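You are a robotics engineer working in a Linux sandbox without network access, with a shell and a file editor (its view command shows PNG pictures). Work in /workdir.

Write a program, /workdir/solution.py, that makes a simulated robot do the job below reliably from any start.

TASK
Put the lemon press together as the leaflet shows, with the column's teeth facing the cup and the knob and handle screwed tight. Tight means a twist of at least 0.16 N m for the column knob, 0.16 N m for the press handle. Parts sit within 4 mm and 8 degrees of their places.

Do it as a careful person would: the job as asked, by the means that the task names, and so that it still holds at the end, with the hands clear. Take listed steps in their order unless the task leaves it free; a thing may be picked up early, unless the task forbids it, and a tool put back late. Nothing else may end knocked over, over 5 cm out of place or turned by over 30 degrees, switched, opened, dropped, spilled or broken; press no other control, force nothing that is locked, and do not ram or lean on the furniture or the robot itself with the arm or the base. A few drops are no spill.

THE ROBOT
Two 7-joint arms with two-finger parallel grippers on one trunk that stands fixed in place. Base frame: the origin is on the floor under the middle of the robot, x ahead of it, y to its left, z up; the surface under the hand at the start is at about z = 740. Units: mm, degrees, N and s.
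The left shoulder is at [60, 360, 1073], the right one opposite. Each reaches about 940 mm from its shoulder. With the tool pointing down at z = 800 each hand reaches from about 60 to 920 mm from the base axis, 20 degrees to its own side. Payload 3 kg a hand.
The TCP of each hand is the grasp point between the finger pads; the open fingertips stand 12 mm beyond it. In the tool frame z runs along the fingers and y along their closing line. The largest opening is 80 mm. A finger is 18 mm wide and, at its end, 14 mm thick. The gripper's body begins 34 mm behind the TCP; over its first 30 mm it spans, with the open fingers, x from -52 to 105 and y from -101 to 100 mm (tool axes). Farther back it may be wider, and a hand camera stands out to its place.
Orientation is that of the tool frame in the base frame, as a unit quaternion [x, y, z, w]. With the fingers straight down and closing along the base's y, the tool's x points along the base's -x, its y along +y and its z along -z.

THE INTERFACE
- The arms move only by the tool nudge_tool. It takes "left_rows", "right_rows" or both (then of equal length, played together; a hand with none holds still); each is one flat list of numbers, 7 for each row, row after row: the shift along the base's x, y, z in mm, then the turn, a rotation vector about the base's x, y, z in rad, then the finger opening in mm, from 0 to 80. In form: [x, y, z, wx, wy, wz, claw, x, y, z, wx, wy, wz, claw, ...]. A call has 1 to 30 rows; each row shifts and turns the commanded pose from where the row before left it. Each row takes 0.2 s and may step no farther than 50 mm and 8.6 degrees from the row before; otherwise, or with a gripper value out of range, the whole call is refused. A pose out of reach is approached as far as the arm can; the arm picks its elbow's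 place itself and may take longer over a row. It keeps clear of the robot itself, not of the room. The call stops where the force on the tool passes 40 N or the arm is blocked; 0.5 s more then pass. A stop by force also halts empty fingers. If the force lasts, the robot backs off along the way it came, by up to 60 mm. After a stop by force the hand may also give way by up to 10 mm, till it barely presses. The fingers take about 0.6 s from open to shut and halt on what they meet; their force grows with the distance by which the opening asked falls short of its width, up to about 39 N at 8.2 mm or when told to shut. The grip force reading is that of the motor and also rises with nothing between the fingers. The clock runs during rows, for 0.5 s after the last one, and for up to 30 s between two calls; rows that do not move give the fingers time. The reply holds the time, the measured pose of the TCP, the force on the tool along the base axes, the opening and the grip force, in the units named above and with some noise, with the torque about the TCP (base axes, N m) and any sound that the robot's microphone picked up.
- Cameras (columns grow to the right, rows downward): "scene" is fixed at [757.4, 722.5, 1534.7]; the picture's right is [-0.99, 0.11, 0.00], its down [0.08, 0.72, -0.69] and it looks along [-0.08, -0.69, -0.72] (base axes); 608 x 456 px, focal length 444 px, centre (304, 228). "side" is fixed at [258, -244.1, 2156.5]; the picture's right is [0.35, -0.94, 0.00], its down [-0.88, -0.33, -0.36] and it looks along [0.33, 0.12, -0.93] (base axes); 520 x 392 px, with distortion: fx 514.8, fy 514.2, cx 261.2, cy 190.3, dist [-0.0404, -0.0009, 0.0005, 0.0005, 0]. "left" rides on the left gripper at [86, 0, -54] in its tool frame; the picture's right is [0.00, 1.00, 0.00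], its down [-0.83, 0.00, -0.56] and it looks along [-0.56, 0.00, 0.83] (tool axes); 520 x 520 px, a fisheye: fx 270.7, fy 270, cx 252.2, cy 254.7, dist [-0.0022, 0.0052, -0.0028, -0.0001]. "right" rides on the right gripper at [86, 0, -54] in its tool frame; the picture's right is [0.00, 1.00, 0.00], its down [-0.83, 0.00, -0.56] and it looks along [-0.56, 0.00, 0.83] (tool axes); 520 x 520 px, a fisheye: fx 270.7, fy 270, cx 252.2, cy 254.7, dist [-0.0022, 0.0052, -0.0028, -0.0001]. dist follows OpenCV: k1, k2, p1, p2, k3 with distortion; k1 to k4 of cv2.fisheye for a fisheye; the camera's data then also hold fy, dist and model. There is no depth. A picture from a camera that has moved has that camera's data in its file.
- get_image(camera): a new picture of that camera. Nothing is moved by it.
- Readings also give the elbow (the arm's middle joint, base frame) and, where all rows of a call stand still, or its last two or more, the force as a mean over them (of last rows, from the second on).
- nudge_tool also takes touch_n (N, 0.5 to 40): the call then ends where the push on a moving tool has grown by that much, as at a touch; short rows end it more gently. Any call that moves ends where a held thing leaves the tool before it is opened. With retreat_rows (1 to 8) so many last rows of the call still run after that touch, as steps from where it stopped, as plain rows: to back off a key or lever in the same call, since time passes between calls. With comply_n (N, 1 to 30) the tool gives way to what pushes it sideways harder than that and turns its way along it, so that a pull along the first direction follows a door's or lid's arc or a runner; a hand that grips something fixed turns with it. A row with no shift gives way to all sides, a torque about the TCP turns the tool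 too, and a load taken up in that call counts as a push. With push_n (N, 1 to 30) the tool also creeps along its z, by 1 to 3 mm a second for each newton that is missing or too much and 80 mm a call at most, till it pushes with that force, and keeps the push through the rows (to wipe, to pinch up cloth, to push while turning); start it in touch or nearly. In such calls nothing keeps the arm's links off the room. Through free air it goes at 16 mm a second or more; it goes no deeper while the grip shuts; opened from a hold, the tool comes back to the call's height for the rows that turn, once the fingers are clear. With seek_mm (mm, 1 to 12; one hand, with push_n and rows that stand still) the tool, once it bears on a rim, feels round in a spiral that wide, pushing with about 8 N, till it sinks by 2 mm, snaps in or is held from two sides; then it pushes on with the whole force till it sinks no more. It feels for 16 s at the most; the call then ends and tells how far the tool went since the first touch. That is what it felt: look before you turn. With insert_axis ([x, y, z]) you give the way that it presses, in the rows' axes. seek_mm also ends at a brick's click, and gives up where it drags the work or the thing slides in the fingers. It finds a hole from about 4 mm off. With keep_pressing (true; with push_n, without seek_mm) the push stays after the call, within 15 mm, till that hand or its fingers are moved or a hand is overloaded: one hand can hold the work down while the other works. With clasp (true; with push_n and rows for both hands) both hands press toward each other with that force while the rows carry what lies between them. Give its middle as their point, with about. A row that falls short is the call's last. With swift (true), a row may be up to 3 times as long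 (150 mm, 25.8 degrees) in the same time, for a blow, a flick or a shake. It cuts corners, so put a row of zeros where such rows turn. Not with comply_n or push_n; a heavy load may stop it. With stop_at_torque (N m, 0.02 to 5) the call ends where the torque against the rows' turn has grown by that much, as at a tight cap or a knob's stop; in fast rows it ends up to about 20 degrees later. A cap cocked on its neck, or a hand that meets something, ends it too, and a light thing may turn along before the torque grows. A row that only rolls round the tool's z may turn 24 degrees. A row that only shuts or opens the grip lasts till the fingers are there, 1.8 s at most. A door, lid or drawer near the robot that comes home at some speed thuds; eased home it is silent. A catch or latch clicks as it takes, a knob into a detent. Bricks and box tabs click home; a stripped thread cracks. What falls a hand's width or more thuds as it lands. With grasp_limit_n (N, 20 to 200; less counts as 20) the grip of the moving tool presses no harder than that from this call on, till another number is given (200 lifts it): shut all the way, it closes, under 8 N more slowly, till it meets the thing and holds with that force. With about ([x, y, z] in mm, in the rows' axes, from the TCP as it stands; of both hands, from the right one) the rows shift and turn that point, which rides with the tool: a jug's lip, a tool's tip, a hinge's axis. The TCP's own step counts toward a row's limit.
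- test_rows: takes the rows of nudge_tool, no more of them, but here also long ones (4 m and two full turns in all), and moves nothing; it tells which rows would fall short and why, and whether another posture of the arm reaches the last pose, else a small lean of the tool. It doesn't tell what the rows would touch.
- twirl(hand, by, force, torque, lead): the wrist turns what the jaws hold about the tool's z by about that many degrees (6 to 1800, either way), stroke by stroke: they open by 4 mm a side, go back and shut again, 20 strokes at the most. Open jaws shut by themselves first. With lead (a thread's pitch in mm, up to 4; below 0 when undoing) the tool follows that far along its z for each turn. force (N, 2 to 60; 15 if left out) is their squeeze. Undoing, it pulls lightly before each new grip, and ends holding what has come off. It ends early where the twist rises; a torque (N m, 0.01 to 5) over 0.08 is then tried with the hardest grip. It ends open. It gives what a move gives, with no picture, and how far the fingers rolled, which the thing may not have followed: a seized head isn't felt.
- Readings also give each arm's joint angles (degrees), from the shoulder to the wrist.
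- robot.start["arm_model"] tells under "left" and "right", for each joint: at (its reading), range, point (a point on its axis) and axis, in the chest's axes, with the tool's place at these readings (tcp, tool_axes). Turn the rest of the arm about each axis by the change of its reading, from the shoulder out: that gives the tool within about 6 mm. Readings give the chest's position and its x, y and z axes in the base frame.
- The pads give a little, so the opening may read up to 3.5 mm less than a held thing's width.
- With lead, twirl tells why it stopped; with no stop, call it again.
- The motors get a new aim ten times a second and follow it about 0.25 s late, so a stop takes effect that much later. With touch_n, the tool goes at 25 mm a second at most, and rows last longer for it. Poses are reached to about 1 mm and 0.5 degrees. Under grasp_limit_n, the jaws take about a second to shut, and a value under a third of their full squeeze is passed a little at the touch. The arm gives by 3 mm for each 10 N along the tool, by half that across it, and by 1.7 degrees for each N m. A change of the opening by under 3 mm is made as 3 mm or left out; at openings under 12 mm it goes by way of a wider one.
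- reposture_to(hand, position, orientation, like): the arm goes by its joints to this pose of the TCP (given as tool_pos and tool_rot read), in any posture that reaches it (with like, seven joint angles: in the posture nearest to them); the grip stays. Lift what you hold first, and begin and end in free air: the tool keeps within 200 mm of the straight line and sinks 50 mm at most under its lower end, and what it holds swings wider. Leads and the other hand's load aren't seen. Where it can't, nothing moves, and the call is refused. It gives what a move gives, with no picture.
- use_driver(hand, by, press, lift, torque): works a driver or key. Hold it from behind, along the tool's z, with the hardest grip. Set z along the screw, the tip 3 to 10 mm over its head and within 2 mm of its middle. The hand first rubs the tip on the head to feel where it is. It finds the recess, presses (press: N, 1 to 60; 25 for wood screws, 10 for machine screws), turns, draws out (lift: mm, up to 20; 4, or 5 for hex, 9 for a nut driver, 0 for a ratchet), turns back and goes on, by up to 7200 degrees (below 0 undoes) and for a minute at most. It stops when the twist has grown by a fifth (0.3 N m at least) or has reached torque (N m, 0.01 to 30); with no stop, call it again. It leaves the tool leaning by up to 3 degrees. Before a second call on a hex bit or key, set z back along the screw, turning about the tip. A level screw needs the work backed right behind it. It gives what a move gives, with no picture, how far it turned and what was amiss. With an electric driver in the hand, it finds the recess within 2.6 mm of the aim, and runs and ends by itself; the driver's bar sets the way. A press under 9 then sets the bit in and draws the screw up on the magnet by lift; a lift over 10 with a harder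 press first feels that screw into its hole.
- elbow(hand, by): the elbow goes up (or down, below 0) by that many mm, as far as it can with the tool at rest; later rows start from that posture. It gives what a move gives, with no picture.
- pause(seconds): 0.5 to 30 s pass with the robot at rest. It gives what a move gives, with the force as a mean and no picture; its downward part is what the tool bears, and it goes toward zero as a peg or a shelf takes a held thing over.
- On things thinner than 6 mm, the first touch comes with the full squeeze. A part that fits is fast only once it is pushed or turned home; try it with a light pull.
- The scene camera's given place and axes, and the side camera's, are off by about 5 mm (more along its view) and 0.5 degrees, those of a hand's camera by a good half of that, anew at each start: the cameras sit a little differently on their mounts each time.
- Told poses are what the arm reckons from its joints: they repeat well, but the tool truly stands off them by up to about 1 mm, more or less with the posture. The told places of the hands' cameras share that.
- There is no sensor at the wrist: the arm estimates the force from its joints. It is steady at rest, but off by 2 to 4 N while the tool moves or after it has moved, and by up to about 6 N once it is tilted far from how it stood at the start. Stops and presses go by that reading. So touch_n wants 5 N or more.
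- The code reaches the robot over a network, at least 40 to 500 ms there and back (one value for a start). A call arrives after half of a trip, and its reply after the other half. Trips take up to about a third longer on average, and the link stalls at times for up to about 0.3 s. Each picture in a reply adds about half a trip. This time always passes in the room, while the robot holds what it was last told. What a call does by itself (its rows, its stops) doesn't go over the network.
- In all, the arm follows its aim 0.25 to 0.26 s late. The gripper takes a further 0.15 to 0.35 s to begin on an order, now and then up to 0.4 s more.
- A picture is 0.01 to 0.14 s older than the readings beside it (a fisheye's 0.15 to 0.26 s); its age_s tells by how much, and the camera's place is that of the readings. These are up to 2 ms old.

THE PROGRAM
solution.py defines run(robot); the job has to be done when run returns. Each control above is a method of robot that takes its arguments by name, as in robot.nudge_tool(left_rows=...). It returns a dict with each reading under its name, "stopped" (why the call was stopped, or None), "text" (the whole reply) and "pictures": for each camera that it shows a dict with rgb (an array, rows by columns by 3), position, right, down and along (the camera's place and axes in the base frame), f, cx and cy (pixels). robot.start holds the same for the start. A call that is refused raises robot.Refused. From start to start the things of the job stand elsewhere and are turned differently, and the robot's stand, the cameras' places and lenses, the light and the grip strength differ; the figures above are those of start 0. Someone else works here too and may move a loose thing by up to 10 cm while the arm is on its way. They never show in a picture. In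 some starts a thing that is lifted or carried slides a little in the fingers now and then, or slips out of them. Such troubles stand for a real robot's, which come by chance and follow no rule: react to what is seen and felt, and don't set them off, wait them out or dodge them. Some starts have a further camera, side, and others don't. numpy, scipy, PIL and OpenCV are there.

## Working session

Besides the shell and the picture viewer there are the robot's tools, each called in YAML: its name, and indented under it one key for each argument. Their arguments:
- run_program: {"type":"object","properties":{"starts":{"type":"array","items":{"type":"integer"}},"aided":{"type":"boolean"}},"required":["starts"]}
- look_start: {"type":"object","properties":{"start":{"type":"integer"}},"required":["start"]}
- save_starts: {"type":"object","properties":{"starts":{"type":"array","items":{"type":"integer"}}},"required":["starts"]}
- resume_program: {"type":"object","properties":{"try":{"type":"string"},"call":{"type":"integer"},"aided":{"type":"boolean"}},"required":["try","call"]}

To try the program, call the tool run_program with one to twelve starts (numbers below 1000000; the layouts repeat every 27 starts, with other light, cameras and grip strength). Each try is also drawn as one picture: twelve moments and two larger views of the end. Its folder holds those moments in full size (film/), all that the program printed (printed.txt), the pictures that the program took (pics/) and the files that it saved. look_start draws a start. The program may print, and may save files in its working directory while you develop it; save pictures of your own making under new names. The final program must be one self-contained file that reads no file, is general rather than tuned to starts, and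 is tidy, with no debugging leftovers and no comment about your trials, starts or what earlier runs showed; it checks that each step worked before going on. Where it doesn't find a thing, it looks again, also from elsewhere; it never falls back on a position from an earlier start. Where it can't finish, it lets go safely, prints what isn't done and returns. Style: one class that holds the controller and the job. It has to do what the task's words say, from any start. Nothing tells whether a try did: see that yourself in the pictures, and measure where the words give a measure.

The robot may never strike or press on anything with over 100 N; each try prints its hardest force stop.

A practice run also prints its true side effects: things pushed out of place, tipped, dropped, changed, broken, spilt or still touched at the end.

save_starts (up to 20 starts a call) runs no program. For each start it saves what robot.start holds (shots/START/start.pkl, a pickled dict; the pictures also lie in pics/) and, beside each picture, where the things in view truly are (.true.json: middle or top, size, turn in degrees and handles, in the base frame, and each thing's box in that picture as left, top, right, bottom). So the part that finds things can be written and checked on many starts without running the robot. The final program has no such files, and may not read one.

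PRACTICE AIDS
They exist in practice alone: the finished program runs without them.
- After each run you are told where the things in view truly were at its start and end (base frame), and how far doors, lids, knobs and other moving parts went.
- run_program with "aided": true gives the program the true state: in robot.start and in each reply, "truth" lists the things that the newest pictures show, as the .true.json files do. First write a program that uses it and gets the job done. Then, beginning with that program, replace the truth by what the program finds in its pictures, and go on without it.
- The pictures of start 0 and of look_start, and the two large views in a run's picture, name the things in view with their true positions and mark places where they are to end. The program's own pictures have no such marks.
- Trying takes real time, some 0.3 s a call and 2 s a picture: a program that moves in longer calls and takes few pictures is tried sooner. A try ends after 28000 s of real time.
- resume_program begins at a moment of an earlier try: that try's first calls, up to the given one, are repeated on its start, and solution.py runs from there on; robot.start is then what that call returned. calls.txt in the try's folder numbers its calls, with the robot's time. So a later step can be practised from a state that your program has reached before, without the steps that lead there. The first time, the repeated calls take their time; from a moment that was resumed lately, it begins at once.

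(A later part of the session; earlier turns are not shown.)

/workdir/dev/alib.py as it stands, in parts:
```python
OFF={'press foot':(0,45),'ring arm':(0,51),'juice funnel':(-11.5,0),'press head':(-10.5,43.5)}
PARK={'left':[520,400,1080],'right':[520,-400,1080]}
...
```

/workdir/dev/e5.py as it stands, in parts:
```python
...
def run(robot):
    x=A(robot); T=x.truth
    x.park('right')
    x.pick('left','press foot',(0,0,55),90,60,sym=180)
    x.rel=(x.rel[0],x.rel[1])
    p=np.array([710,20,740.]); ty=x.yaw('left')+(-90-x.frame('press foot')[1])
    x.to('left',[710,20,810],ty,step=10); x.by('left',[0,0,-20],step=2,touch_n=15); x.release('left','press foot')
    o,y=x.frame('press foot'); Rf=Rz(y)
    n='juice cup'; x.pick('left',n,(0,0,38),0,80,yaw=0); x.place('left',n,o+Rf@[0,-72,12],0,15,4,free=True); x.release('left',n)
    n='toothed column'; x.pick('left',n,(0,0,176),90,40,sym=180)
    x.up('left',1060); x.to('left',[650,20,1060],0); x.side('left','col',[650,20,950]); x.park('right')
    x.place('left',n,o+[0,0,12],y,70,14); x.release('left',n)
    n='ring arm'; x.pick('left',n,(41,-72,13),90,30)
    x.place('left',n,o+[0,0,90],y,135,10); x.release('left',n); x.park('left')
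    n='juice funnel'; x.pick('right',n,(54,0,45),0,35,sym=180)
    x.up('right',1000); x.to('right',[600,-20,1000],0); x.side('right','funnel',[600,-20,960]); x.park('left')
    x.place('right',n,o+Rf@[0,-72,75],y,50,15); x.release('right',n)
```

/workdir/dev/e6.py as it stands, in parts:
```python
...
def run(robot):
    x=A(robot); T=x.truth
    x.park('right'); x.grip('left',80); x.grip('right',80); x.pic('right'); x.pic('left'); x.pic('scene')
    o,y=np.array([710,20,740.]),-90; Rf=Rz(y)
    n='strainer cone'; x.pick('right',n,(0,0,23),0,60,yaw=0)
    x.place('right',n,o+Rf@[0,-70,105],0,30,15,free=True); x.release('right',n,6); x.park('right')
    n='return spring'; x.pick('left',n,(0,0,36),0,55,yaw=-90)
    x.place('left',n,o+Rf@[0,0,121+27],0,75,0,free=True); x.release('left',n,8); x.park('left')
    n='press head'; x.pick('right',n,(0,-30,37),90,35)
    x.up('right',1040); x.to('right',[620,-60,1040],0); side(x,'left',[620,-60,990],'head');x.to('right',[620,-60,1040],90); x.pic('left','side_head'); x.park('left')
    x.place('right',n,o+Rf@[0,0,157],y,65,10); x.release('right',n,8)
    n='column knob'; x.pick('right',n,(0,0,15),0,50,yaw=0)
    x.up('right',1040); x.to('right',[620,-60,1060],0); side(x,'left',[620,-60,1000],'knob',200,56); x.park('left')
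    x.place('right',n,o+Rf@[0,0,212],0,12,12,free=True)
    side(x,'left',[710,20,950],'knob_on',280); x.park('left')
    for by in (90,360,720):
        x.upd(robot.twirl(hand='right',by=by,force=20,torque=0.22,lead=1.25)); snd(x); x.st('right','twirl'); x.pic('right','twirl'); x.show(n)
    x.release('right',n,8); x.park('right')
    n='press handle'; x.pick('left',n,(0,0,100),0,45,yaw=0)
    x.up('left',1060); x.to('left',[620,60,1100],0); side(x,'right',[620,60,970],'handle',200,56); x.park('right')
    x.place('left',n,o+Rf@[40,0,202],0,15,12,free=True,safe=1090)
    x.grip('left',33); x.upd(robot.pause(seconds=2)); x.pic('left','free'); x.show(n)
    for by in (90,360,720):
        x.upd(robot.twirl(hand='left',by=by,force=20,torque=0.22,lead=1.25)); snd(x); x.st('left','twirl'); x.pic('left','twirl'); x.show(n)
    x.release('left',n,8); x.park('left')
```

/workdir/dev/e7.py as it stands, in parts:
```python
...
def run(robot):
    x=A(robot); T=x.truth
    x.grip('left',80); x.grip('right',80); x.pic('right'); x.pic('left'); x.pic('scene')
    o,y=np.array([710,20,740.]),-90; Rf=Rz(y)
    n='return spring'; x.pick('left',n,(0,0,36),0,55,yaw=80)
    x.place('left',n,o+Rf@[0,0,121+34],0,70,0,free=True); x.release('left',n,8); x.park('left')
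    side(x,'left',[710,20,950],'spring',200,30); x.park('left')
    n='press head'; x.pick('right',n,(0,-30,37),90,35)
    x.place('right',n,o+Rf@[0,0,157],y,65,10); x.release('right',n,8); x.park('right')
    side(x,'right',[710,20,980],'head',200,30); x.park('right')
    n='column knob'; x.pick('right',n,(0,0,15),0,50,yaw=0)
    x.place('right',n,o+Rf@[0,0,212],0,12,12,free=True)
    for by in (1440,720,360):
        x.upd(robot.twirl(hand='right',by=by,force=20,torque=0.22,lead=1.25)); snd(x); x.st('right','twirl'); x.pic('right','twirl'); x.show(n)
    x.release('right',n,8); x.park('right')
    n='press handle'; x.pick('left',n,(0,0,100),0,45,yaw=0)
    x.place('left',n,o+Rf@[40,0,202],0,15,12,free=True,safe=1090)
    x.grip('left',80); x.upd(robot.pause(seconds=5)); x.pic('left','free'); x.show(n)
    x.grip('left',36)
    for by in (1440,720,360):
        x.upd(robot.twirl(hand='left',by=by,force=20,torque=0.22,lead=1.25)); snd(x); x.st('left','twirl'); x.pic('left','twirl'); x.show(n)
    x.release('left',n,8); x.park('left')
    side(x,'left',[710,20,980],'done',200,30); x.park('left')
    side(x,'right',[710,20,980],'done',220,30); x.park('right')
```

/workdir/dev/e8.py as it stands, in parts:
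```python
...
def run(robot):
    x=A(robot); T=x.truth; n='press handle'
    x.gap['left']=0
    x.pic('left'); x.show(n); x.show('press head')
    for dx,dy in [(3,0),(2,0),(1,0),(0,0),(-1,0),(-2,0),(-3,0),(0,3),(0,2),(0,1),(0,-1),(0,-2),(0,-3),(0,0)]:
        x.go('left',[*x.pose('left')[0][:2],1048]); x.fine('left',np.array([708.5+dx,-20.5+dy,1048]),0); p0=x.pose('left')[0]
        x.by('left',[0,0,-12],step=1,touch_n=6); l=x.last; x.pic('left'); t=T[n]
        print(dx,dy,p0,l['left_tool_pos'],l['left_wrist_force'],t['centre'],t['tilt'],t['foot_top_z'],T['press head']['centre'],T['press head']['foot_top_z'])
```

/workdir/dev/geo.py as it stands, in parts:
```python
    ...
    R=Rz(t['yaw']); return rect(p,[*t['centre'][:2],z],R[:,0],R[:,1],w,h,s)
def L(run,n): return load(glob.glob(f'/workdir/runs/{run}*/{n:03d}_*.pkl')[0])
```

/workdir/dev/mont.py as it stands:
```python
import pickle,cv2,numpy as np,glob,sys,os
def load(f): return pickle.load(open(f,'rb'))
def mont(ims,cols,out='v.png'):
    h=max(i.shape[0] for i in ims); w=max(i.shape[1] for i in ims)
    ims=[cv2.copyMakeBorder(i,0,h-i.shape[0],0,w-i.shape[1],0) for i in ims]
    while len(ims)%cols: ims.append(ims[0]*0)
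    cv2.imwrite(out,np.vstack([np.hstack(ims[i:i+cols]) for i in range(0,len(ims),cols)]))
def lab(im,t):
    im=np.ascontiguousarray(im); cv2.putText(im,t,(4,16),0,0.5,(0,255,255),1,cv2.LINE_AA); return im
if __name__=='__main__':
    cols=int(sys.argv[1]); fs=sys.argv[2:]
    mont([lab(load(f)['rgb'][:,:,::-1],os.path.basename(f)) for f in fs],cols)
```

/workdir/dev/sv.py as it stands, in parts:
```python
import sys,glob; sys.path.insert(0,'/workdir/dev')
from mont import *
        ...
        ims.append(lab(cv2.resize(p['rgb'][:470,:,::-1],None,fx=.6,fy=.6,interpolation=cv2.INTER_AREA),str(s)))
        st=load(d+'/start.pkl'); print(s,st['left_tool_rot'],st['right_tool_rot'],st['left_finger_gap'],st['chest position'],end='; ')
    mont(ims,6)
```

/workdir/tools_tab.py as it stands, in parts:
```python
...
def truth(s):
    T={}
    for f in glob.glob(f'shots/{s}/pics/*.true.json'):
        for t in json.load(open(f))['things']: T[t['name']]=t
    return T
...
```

View /workdir/v.png

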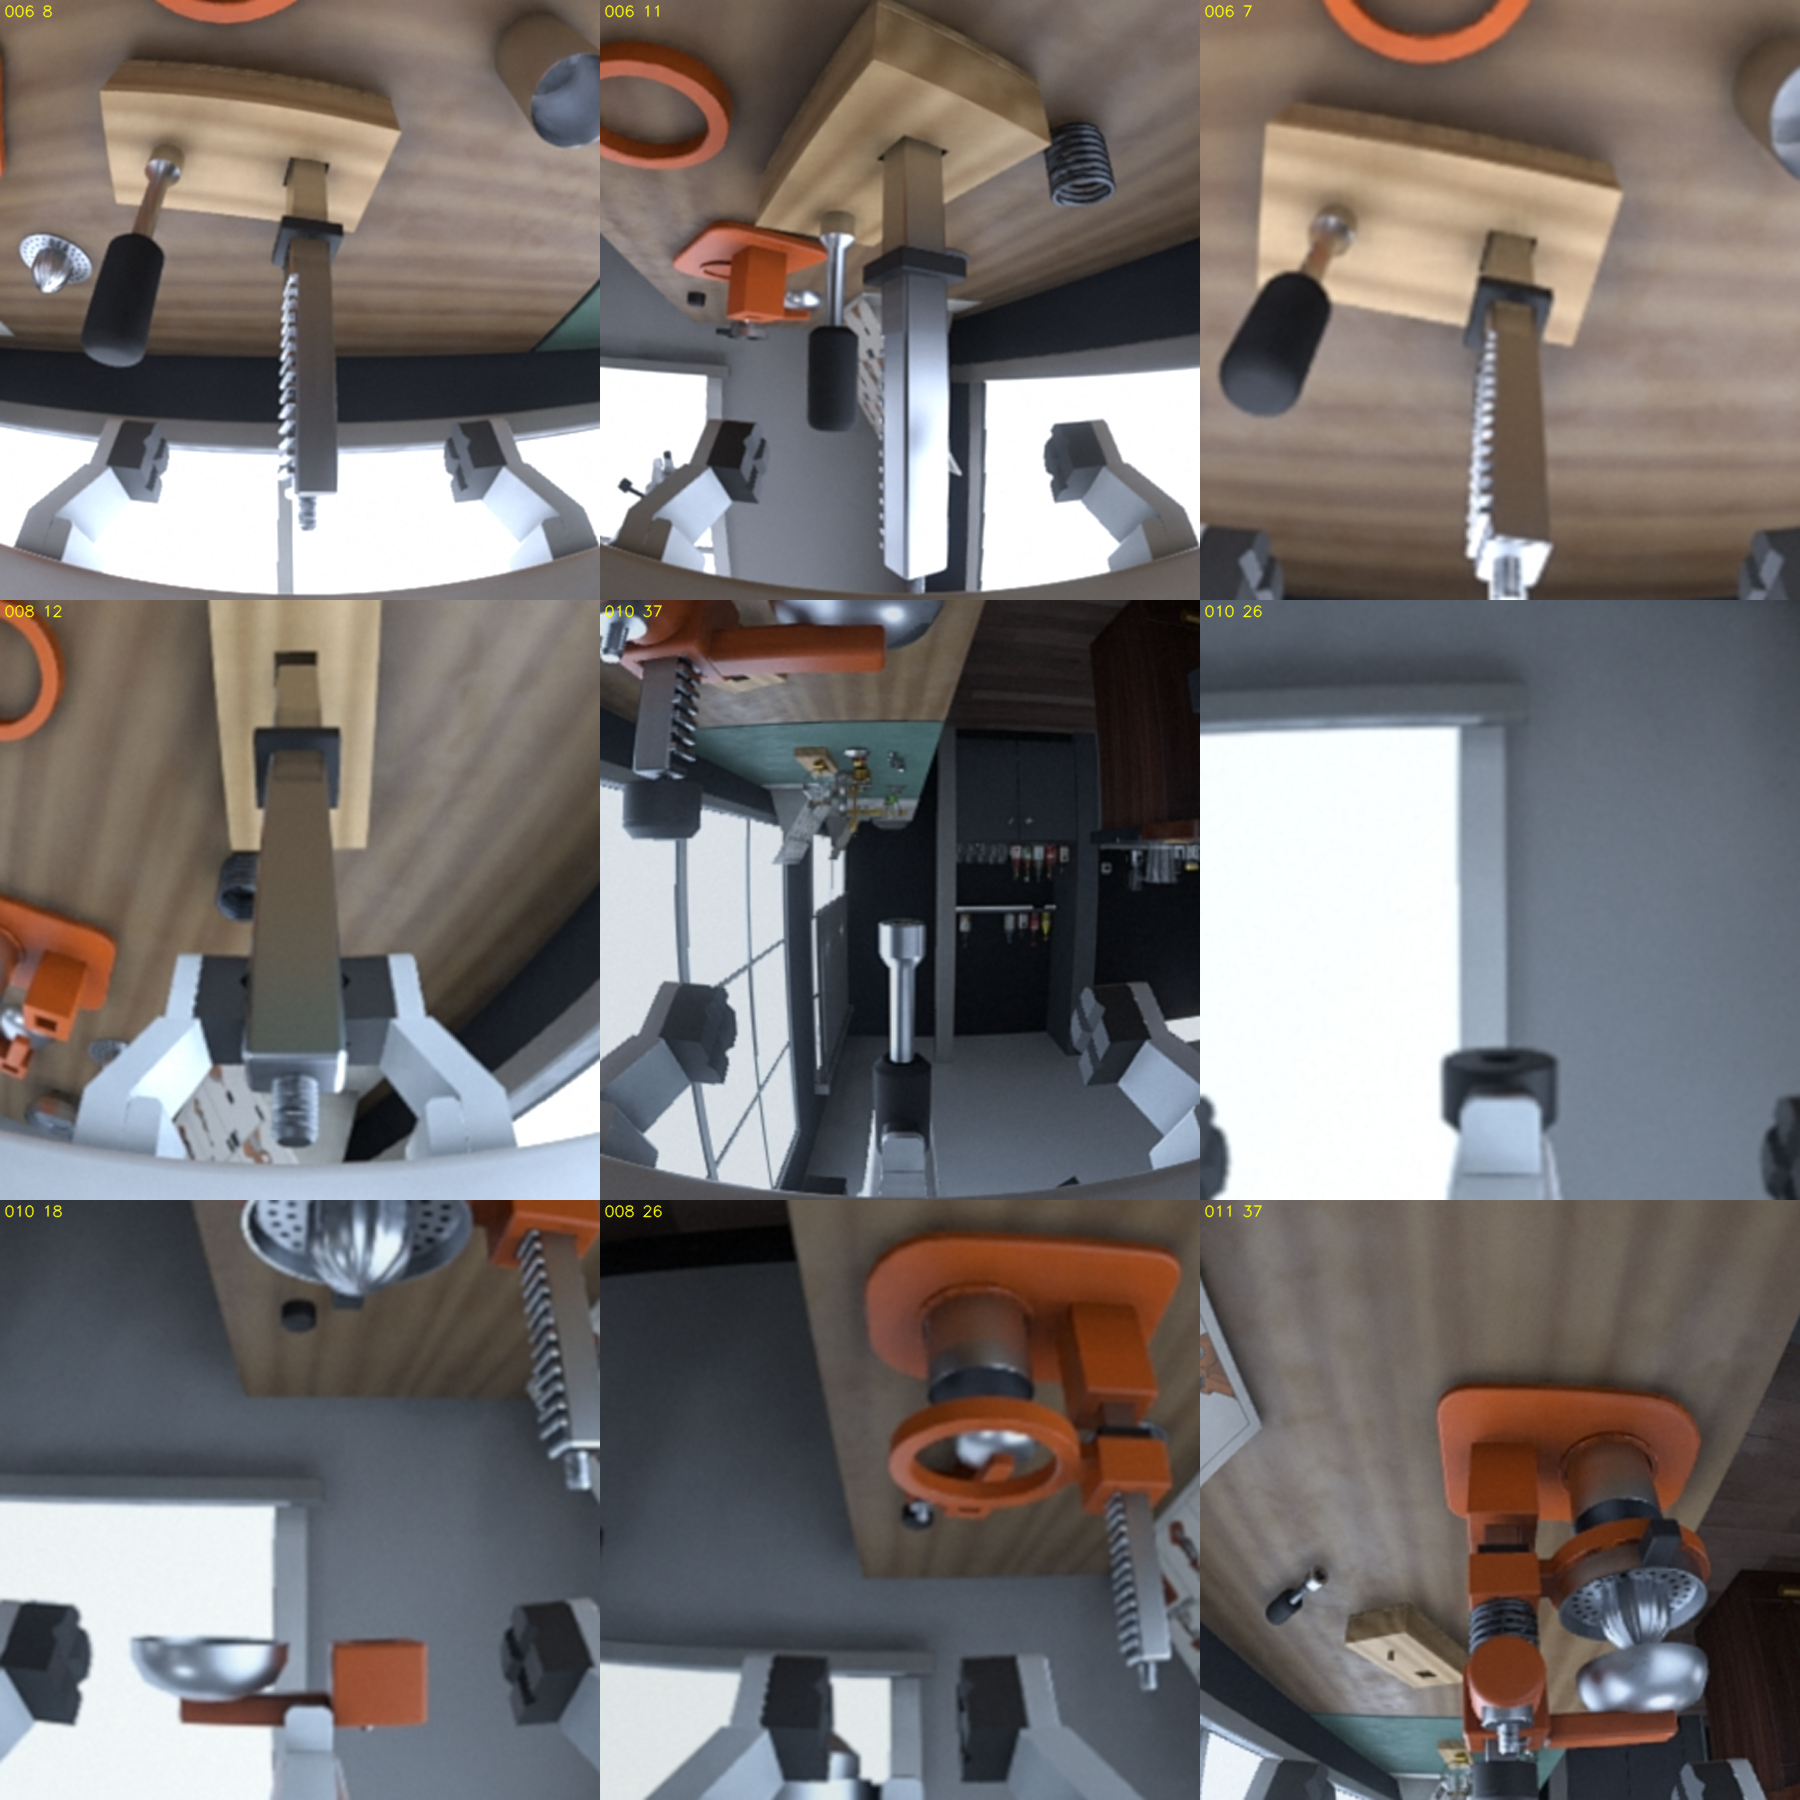

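```bash
mkdir -p /workdir/src && cd /workdir/src && cat > 10_geometry.py <<'EOF'
"""Assembles the lemon press with two arms, guided by the hand cameras and by touch."""
import itertools
import math
from types import SimpleNamespace as Record

import cv2
import numpy as np
from scipy.spatial.transform import Rotation

HANDS = ("left", "right")
TABLE = 740.0


# ---------------------------------------------------------------- poses (4 x 4 matrices, mm)

def frame(position=(0, 0, 0), turn=(0, 0, 0)):
    """The pose with this position and this rotation vector (degrees)."""
    pose = np.eye(4)
    pose[:3, :3] = Rotation.from_rotvec(np.array(turn, float), degrees=True).as_matrix()
    pose[:3, 3] = position
    return pose


def standing(x, y, z, yaw=0.0):
    return frame((x, y, z), (0, 0, yaw))


def shifted(pose, x=0.0, y=0.0, z=0.0):
    return frame((x, y, z)) @ pose


def inverse(pose):
    return np.linalg.inv(pose)


def apply(pose, points):
    return np.asarray(points, float) @ pose[:3, :3].T + pose[:3, 3]


def turn_of(matrix):
    return Rotation.from_matrix(matrix[:3, :3]).as_rotvec(degrees=True)


def yaw_of(pose):
    return math.degrees(math.atan2(pose[1, 0] - pose[0, 1], pose[0, 0] + pose[1, 1]))


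def tilt_of(pose):
    return math.degrees(math.acos(np.clip(pose[2, 2], -1, 1)))


def wrapped(angle, period=360.0):
    return (angle + period / 2) % period - period / 2


def length(vectors):
    return np.linalg.norm(vectors, axis=-1)


def unit(vectors):
    return vectors / (length(vectors)[..., None] + 1e-9)


# ---------------------------------------------------------------- shapes

ORANGE, DARK, STEEL, WOOD, PAPER = range(5)


def loft(tone, outlines):
    """The closed surface through a loop of outlines: its triangles, and its edges with both normals."""
    a = np.array(outlines, float)
    b, d = np.roll(a, -1, 1), np.roll(a, -1, 0)
    c = np.roll(b, -1, 0)
    normal = unit(np.cross(c - a, d - b))
    faces = np.stack([a, b, c, a, c, d], 2).reshape(-1, 3, 3)
    edges = np.stack([a, b, np.roll(normal, 1, 0), normal, a, d, np.roll(normal, 1, 1), normal], 2).reshape(-1, 4, 3)
    faces = faces[length(np.cross(faces[:, 1] - faces[:, 0], faces[:, 2] - faces[:, 0])) > 1e-3]
    edges = edges[(length(edges[:, 1] - edges[:, 0]) > 1e-3) & (np.sum(edges[:, 2] * edges[:, 3], 1) < 0.9999)]
    return Record(faces=faces, edges=edges, face_tones=np.full(len(faces), tone), edge_tones=np.full(len(edges), tone))


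def turned(tone, profile, at=(0, 0), sides=32):
    """A solid of revolution; the profile lists (radius, height), going up on the outside."""
    angle = np.arange(sides) * 2 * np.pi / sides
    circle = np.c_[np.cos(angle), np.sin(angle)]
    return loft(tone, [np.c_[at + r * circle, np.full(sides, z)] for r, z in profile])


def squared(tone, profile, at=(0, 0), longer=0.0, corners=None):
    """As turned, with outlines that are rectangles: (half width in x, height), longer in y."""
    angle = np.radians(np.arange(4)[:, None] * 90 + (np.linspace(0, 90, 6) if corners else 45))
    signs = np.array([[1, 1], [-1, 1], [-1, -1], [1, -1]])[:, None]
    arcs = np.stack([np.cos(angle), np.sin(angle)], -1)
    outlines = []
    for half, z in profile:
        radii = np.minimum(np.broadcast_to(corners or 0.0, 4), half)[:, None, None]
        points = (signs * ([half, half + longer * (half > 0)] - radii) + radii * arcs).reshape(-1, 2)
        outlines.append(np.c_[at + points, np.full(len(points), z)])
    return loft(tone, outlines)


def prism(tone, outline, bottom, top):
    """An upright prism on a convex outline that runs anticlockwise."""
    outline = np.array(outline, float)
    middle = outline * 0 + outline.mean(0)
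    levels = (middle, bottom), (outline, bottom), (outline, top), (middle, top)
    return loft(tone, [np.c_[points, np.full(len(points), z)] for points, z in levels])


def box(tone, x0, x1, y0, y1, z0, z1):
    return prism(tone, [(x0, y0), (x1, y0), (x1, y1), (x0, y1)], z0, z1)


def placed(shape, pose):
    edges = shape.edges @ pose[:3, :3].T
    edges[:, :2] += pose[:3, 3]
    return Record(**{**vars(shape), "faces": apply(pose, shape.faces), "edges": edges})


def joined(*shapes):
    return Record(**{key: np.concatenate([vars(shape)[key] for shape in shapes]) for key in vars(shapes[0])})

EOF
cat > /workdir/dev/shapes_src.txt <<'EOF'
foot = joined(
    squared(ORANGE, [(0, 0), ({a=60}, 0), ({a}, {10.5}), ({58.5}, 12), (0, 12)], (0, {-45}), {25}, ({c=20}, {c}, {d=40}, {d})),
    squared(ORANGE, [({e=20}, 12), ({e}, {71}), ({19}, {t=72}), ({11.5}, {t}), ({h=9.6}, {70.5}), ({h}, 12)], corners=1.2),
    turned(ORANGE, [({r=34}, 12), ({r}, {z=16}), ({s=29.5}, {z}), ({s}, 12)], (0, {-70})))
cup = turned(STEEL, [(0, 0), ({26}, 0), ({28}, {t=52}), ({26.8}, {t}), ({25}, 2), (0, 2)])
column = joined(
    squared(STEEL, [(0, 0), ({a=9}, 0), ({a}, {t=190}), (0, {t})]),
    squared(DARK, [(0, {b=77}), ({c=14}, {b}), ({c}, {u=83}), (0, {u})]),
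    turned(STEEL, [(0, 189), ({r=4}, 189), ({r}, {s=202}), (0, {s})], sides=16))
arm = joined(
    squared(ORANGE, [({e=17.5}, 0), ({e}, {25}), ({16.5}, {t=26}), ({11}, {t}), ({h=9.6}, {25}), ({h}, 0)], corners=1.2),
    turned(ORANGE, [({r=46}, {b=7}), ({r}, {z=19}), ({s=35.5}, {z}), ({s}, {b})], (0, {-70})),
    box(ORANGE, -{w=11}, {w}, -28, -16, {b}, {z}))
funnel = joined(
    turned(STEEL, [(0, 0), (5, 0), (6, 8), ({30}, {22}), ({39}, {40}), ({41}, {t=48}), ({39.5}, {t}), ({38}, {40}), ({29}, {23}), (4, 9), (0, 9)]),
    box(DARK, {41}, {64}, -{w=7}, {w}, {40}, {47}))
strainer = turned(STEEL, [(0, 0), ({r=37}, 0), ({r}, {t=2}), ({20}, {t}), ({19}, 12), ({16}, 21), ({10}, 29), (0, {36})])
spring = turned(DARK, [({r=18}, {b=0.5}), ({r}, {t=35}), ({s=15}, {t}), ({s}, {b})])
head = joined(
    squared(ORANGE, [({e=18}, 0), ({e}, {37}), ({17}, {t=38}), ({11}, {t}), ({h=9.6}, {37}), ({h}, 0)], corners=1.2),
    squared(ORANGE, [(0, {b=26}), ({w=9}, {b}), ({w}, {36}), ({7.5}, {u=38}), (0, {u})], (0, {-50}), {24}, 2),
    turned(STEEL, [(0, 0), ({33}, 0), ({32}, 8), ({27}, 17), ({18}, 23), (0, {26})], (0, {-70})),
    placed(turned(ORANGE, [(0, 17), ({r=17}, 17), ({r}, {l=54}), (0, {l})], sides=24), frame((0, 0, {18}), (0, 90, 0))),
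    turned(STEEL, [(0, 28), ({f=10}, 28), ({f}, {g=36}), ({s=4}, {g}), ({s}, {k=47}), (0, {k})], ({40}, 0), 16))
knob = turned(DARK, [(0, 0), ({r=15}, 0), ({r}, {16}), ({11}, {t=20}), (0, {t})])
handle = joined(
    turned(STEEL, [(0, 0), ({r=9}, 0), ({r}, {14}), ({s=5}, {19}), ({s}, 65), (0, 65)], sides=24),
    turned(DARK, [(0, {b=63}), ({9}, {b}), ({g=13}, {67}), ({g}, {110}), ({9}, {t=115}), (0, {t})]))
block = joined(
    box(WOOD, {-65}, {65}, -{w=30}, {w}, 8, {t=36}), box(WOOD, {-75}, {75}, -{v=40}, {v}, 0, {8}))
EOF
cat > 30_vision.py <<'EOF'

# ---------------------------------------------------------------- fitting a shape to pictures

def to_pixels(view, points):
    """Where points of the base frame appear in a fisheye view."""
    local = (points - view.eye[:3, 3]) @ view.eye[:3, :3]
    off_axis = np.hypot(local[..., 0], local[..., 1]) + 1e-9
    angle = np.arctan2(off_axis, local[..., 2])
    scale = angle * np.polyval([*view.dist[::-1], 1], angle ** 2) / off_axis
    return local[..., :2] * scale[..., None] * view.focal + view.centre


def in_picture(view, pixels, margin=4):
    inside = np.all((pixels > margin) & (pixels < np.array(view.rgb.shape[1::-1]) - 1 - margin), -1)
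    return inside & (length(pixels - view.centre) < IMAGE_CIRCLE - margin)


def sample(image, pixels):
    pixels = pixels.astype(np.float32)
    return cv2.remap(image, pixels[..., 0], pixels[..., 1], cv2.INTER_LINEAR, borderMode=cv2.BORDER_REPLICATE)


def hidden(eye, points, faces):
    """Which points lie behind any of the triangles."""
    rays = (points - eye).astype(np.float32)
    a, b, c = (faces - eye).astype(np.float32).transpose(1, 0, 2)
    volume = np.sum(a * np.cross(c, b), 1)
    a, b, c, volume = (array[volume > 0] for array in (a, b, c, volume))
    u, v, w = (rays @ np.cross(p, q).T for p, q in ((b, a), (c, b), (a, c)))
    return np.any((u >= 0) & (v >= 0) & (w >= 0) & (u + v + w > volume), 1)


def visible_edges(shape, view, blockers):
    """Evenly spread points on the outline and the creases of a placed shape, with their normals in the picture."""
    eye = view.eye[:3, 3]
    start, end, first, second = shape.edges.transpose(1, 0, 2)
    facing = [np.sum(normal * (eye - start), 1) > 0 for normal in (first, second)]
    outline = facing[0] != facing[1]
    chosen = np.flatnonzero(outline | (facing[0] & (np.sum(first * second, 1) < CREASE)))
    run = np.r_[0, np.cumsum(length(to_pixels(view, end[chosen]) - to_pixels(view, start[chosen])))]
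    spacing = max(3.0, run[-1] / 500)
    marks = np.arange(spacing / 2, run[-1], spacing)
    slot = np.searchsorted(run, marks) - 1
    index, share = chosen[slot], (marks - run[slot]) / np.diff(run)[slot]
    points = start[index] + share[:, None] * (end - start)[index]
    outward = unit(first + second)[index]
    pixels = to_pixels(view, points)
    seen = in_picture(view, pixels)
    seen[seen] = ~hidden(eye, (points + 0.4 * outward)[seen], np.concatenate([shape.faces, *blockers]))
    along = unit(to_pixels(view, points + 0.1 * unit(end - start)[index]) - pixels)
    normals = np.c_[-along[:, 1], along[:, 0]]
    normals *= np.where(np.sum(normals * (to_pixels(view, points + 0.1 * outward) - pixels), 1) < 0, -1, 1)[:, None]
    tones = np.where(outline[index], shape.edge_tones[index], -1)
    return Record(points=points[seen], pixels=pixels[seen], normals=normals[seen], tones=tones[seen],
                  index=index[seen], share=share[seen], whole=len(points))


def edge_strength(view, edges, reach):
    """How much the picture looks like the wanted edge, in half pixels across each edge point."""
    steps = np.arange(-2 * reach - 2, 2 * reach + 3) / 2
    across = edges.pixels[:, None] + steps[:, None] * edges.normals[:, None]
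    along = (edges.normals @ [[0, 1], [-1, 0]])[:, None]
    colour = sum(sample(view.tonal, across + side * along) for side in (-1.2, 0, 1.2)) / 3
    rise = (colour[:, 4:] - colour[:, :-4]) + (colour[:, 3:-1] - colour[:, 1:-3])
    strength = length(rise)
    dark, orange = edges.tones == DARK, edges.tones == ORANGE
    strength[dark] *= np.where(rise[dark].sum(-1) > 0, 1, 0.3)
    strength[orange] *= np.where(colour[orange, :-4] @ [1, -0.5, -0.5] > ORANGENESS, 1, 0.3)
    return strength


def saturated(strength):
    return strength ** 2 / (strength ** 2 + CLEAR_EDGE ** 2)


def nearest_edge(strength):
    """For each row, the offset (pixels) of the best peak near the middle, and how clear it is."""
    before, peak, after = strength[:, :-2], strength[:, 1:-1], strength[:, 2:]
    offsets = (np.arange(peak.shape[1]) - peak.shape[1] // 2) / 2
    merit = ((peak >= before) & (peak > after)) * np.sqrt(peak) * np.exp(-(offsets / 2.5) ** 2)
    best = np.arange(len(peak)), merit.argmax(1)
    finer = (before - after)[best] / np.minimum((before - 2 * peak + after)[best], -1e-6) / 4
    found = merit[best] > 0
    return (offsets[best[1]] + finer) * found, saturated(peak[best]) * found


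def edge_slopes(view, edges, axes):
    """Pixels that each edge point moves across itself for a mm or a degree along or about the axes."""
    arms = edges.points - axes[:3, 3]
    motions = [np.broadcast_to(axis, arms.shape) for axis in axes[:3, :3].T]
    motions += [np.radians(np.cross(axis, arms)) for axis in axes[:3, :3].T]
    moved = to_pixels(view, edges.points + 0.05 * np.array(motions))
    return np.sum((moved - edges.pixels) * edges.normals, -1).T / 0.05


def search_step(slopes, strength, reach):
    """The step, in spreads of the prior, that lays most edge points on edges; tried on a lattice."""
    _, sizes, directions = np.linalg.svd(slopes / math.sqrt(len(slopes)), full_matrices=False)
    spans = np.minimum(2.5 * sizes, reach)
    pitch = 0.8
    while np.prod(2 * (spans // pitch) + 1) > 6000:
        pitch *= 1.1
    ticks = [np.arange(-(span // pitch), span // pitch + 1) * pitch / (size + 1e-9) for span, size in zip(spans, sizes)]
    steps = np.array(list(itertools.product(*ticks))) @ directions
    merit = np.sqrt(saturated(strength)).astype(np.float32)
    merit = cv2.GaussianBlur(merit, (0, 1), pitch) - cv2.GaussianBlur(merit, (0, 1), 8 + 2 * pitch)
    merit[:, [0, -1]] = 0
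    some = np.arange(0, len(slopes), 1 + len(slopes) // 500)
    slots = np.clip(np.rint(2 * (steps @ slopes[some].T + reach)), 0, 4 * reach).astype(np.int32)
    return steps[np.argmax(merit[some, slots].mean(1) - 0.004 * np.sum(steps ** 2, 1))]


def fit(sights, axes, spread, reach):
    """Finds the motion that lays a shape's edges on those of the pictures.

    Each sight is a view, the shape as it is expected, and the triangles that may hide it. The spread tells
    how far the shape may be off: mm along the axes and degrees about them. Edges are sought within reach pixels.
    """
    spread, state = np.array(spread, float), np.zeros(6)
    result = Record(motion=np.eye(4), match=0.0, seen=0.0)
    for span in [reach] * (reach > 4) + [max(4, reach // 2)] * (reach > 12) + [4] * 4:
        slopes, strength, whole = [], [], 0
        for view, shape, blockers in sights:
            edges = visible_edges(placed(shape, result.motion), view, blockers)
            whole += edges.whole
            if len(edges.points):
                slopes.append(edge_slopes(view, edges, axes) * spread)
                strength.append(edge_strength(view, edges, span))
        if sum(map(len, slopes)) < 15:
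            return Record(motion=np.eye(4), match=0.0, seen=0.0)
        slopes, strength = np.concatenate(slopes), np.concatenate(strength)
        if span > 4:
            state = state + search_step(slopes, strength, span)
        else:
            offsets, clearness = nearest_edge(strength)
            step = np.zeros(6)
            for scale in (1.5, 1.0, 0.7, 0.6):
                agree = clearness / (1 + ((offsets - slopes @ step) / scale) ** 2) ** 2
                weighted = slopes.T * agree / 1.2 ** 2
                step = np.linalg.solve(weighted @ slopes + np.eye(6), weighted @ offsets - state)
            state = state + step
            result.match = np.mean(np.sqrt(clearness) * np.exp(-(offsets - slopes @ step) ** 2 / 1.5))
            result.seen = len(slopes) / whole
        result.motion = axes @ frame(*(state * spread).reshape(2, 3)) @ inverse(axes)
    return result

EOF
cat > 25_consts.py <<'EOF'
IMAGE_CIRCLE = 290
CREASE = math.cos(math.radians(50))
CLEAR_EDGE = 0.18
ORANGENESS = 0.45
EOF
cat > /workdir/dev/eng.py <<'EOF'
import sys,re,glob,pickle,os
sys.path.insert(0,'/workdir/dev'); sys.path.insert(0,'/workdir')
from mont import *
for f in ('10_geometry','25_consts','30_vision'): exec(compile(open(f'/workdir/src/{f}.py').read(),f,'exec'))
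def parse(path='/workdir/dev/shapes_src.txt'):
    out={}
    for m in re.finditer(r'^(\w+) = (.*?)(?=^\w+ = |\Z)',open(path).read(),re.S|re.M):
        names={}; vals=[]; labs=[]
        def sub(k):
            t=k.group(1)
            if t in names: return f'P[{names[t]}]'
            n,_,v=t.rpartition('='); vals.append(float(v)); labs.append(n)
            if n: names[n]=len(vals)-1
            return f'P[{len(vals)-1}]'
        out[m.group(1)]=Record(code=re.sub(r'\{([^}]*)\}',sub,m.group(2)).strip(),vals=np.array(vals),labs=labs,text=m.group(2))
    return out
def build(s,P=None): return eval(s.code,globals(),{'P':s.vals if P is None else P})
def retext(s):
    it=iter(s.vals); seen=set()
    def sub(k):
        t=k.group(1)
        if t in seen: return k.group(0)
        n,_,v=t.rpartition('='); seen.add(n); return '{'+(n+'=' if n else '')+f'{next(it):.2f}'+'}'
    return re.sub(r'\{([^}]*)\}',sub,s.text)
MOUNT=frame((86.5,0,-54.6)); MOUNT[:3,:3]=np.array([[0,1,0],[-.827,0,-.5622],[-.5622,0,.827]]).T
def mkview(p):
    told=np.eye(4); told[:3,:3]=np.array([p['right'],p['down'],p['along']]).T; told[:3,3]=p['position']
    tool=np.eye(4); tool[:3,3],tool[:3,:3]=p['tool']
    return Record(rgb=p['rgb'],tonal=np.log(p['rgb'].astype(np.float32)+25),eye=tool@MOUNT,told=told,tool=tool,gap=p['gap'],hand=p['cam'],focal=np.array([p['f'],p['fy']]),centre=np.array([p['cx'],p['cy']]),dist=list(p['dist']),truth={t['name']:t for t in p.get('truth') or []})
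def LV(run,n): v=mkview(load(glob.glob(f'/workdir/runs/{run}*/{n:03d}_*.pkl')[0])); v.id=f'{run},{n}'; return v
NAMES=dict(foot='press foot',cup='juice cup',column='toothed column',arm='ring arm',funnel='juice funnel',strainer='strainer cone',spring='return spring',head='press head',knob='column knob',handle='press handle',block='drying block',leaflet='press leaflet')
OFF={'foot':(0,45),'arm':(0,49),'funnel':(-11.5,0),'head':(-10.5,43.5)}
def tpose(n,t): return standing(*t['centre'][:2],t['foot_top_z'][0],t['yaw'])@frame((*OFF.get(n,(0,0)),0))
def hand_faces(v):
    g=v.gap/2
    s=joined(box(0,-11,11,g-1,g+16,-12,13.5),box(0,-11,11,-g-16,-g+1,-12,13.5),box(0,-12,12,g+5,g+28,-40,-8),box(0,-12,12,-g-28,-g-5,-40,-8),box(0,-30,23,-104,104,-50,-35))
    return apply(v.tool,s.faces)
def overlay(v,items,S=600,pad=15):
    pts=[]
    for shape,bl in items:
        e=visible_edges(shape,v,bl)
        if len(e.points): o,c=nearest_edge(edge_strength(v,e,4)); pts.append(np.c_[e.pixels,o,c])
    pts=np.concatenate(pts) if pts else np.array([[0,0,9,0],[520,520,9,0.]])
    lo,hi=pts[:,:2].min(0)-pad,pts[:,:2].max(0)+pad; k=S/max(hi-lo); c=(lo+hi)/2
    M=np.array([[k,0,S/2-k*c[0]],[0,k,S/2-k*c[1]]])
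    im=cv2.warpAffine(np.ascontiguousarray(v.rgb[:,:,::-1]),M,(S,S),flags=cv2.INTER_CUBIC)
    for x,y,o,cl in pts:
        col=(255,255,0) if cl<.15 else (0,255,0) if abs(o)<.8 else (255,0,255)
        cv2.circle(im,tuple(np.rint((M@[x,y,1])*16).astype(int)),20,col,-1,cv2.LINE_AA,4)
    return lab(im,getattr(v,'id',''))
EOF
cd /workdir/dev && cat > t1.py <<'EOF'
from eng import *
import time
S=parse()
for run in ('005','011','006'):
  for hand in HANDS:
    d=[]
    for f in sorted(glob.glob(f'/workdir/runs/{run}*/*.pkl')):
        p=load(f)
        if p['cam']==hand: v=mkview(p); m=inverse(v.eye)@v.told; d.append([*m[:3,3],*turn_of(m)])
    print(run,hand,np.mean(d,0).round(2),np.std(d,0).round(2))
ims=[]
for n,run,k in [('foot','005',12),('arm','005',22),('head','005',4),('funnel','005',0),('strainer','005',9),('spring','005',16),('cup','005',19),('knob','005',26),('column','006',8),('handle','006',12),('block','006',11),('block','006',12)]:
    v=LV(run,k); T=tpose(n,v.truth[NAMES[n]]); sh=placed(build(S[n]),T); t=time.time()
    r=fit([(v,sh,[hand_faces(v)])],T,[3,3,3,.3,.3,2],12); m=inverse(T)@r.motion@T
    print(n,len(sh.faces),round(r.match,2),round(r.seen,2),m[:3,3].round(1),turn_of(m).round(1),round(time.time()-t,2))
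    ims.append(overlay(v,[(placed(sh,r.motion),[hand_faces(v)])],480))
mont(ims,4,'/workdir/v.png')
EOF
python3 t1.py
```

```text
005 left [-0.32 -0.21 -0.09 -0.05 -0.05  0.04] [0.51 0.53 0.3  0.05 0.07 0.12]
005 right [ 0.02  0.16  0.14 -0.02 -0.08  0.1 ] [0.42 0.4  0.24 0.06 0.11 0.13]
011 left [-0.19 -0.17 -0.66  0.04  0.02  0.  ] [0.48 0.26 0.54 0.07 0.08 0.06]
011 right [-0.18  0.18  0.03  0.03 -0.02  0.03] [0.32 0.21 0.42 0.06 0.08 0.06]
006 left [-0.37  0.06  0.2   0.07  0.11 -0.02] [0.41 0.18 0.39 0.12 0.02 0.05]
006 right [ 0.15  0.59  0.21 -0.03  0.1   0.07] [0.05 0.08 0.05 0.01 0.03 0.02]
foot 688 0.69 0.75 [1.6 2.2 2.6] [ 0.1 -0.4  0.2] 0.07
arm 560 0.46 0.87 [ 1.8 -0.6 -9.7] [0.1 0.  0.6] 0.07
head 912 0.45 0.75 [ 1.5 -0.3 -3.7] [ 0.   0.2 -1.8] 0.04
funnel 592 0.75 0.87 [-0.3 -3.8  4.8] [-0.1 -0.   0.2] 0.05
strainer 384 0.75 0.89 [-2.3  3.1  5.9] [ 0.1  0.  -0.4] 0.04
spring 256 0.63 0.88 [ 4.7 -0.1 -7. ] [ 0.  -0.2 -0.3] 0.04
cup 256 0.54 0.83 [ 1.4 -2.1 -4.8] [ 0.2  0.1 -0.4] 0.05
knob 192 0.97 1.0 [ 0.6 -4.2 -5.7] [-0.  0.  0.] 0.01
column 96 0.58 0.88 [ 5.1  1.7 -0.3] [0.  0.1 0.8] 0.04
handle 448 0.76 0.82 [-0.7  3.7 -0.4] [-0.1 -0.1  0.4] 0.02
block 32 0.44 0.73 [-0.1 -0.1  0.3] [-0.1 -0.1 -0.2] 0.05
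block 32 0.4 0.7 [ 0.4 -5.4 -4.4] [ 0.1 -0.  -0.2] 0.03
```

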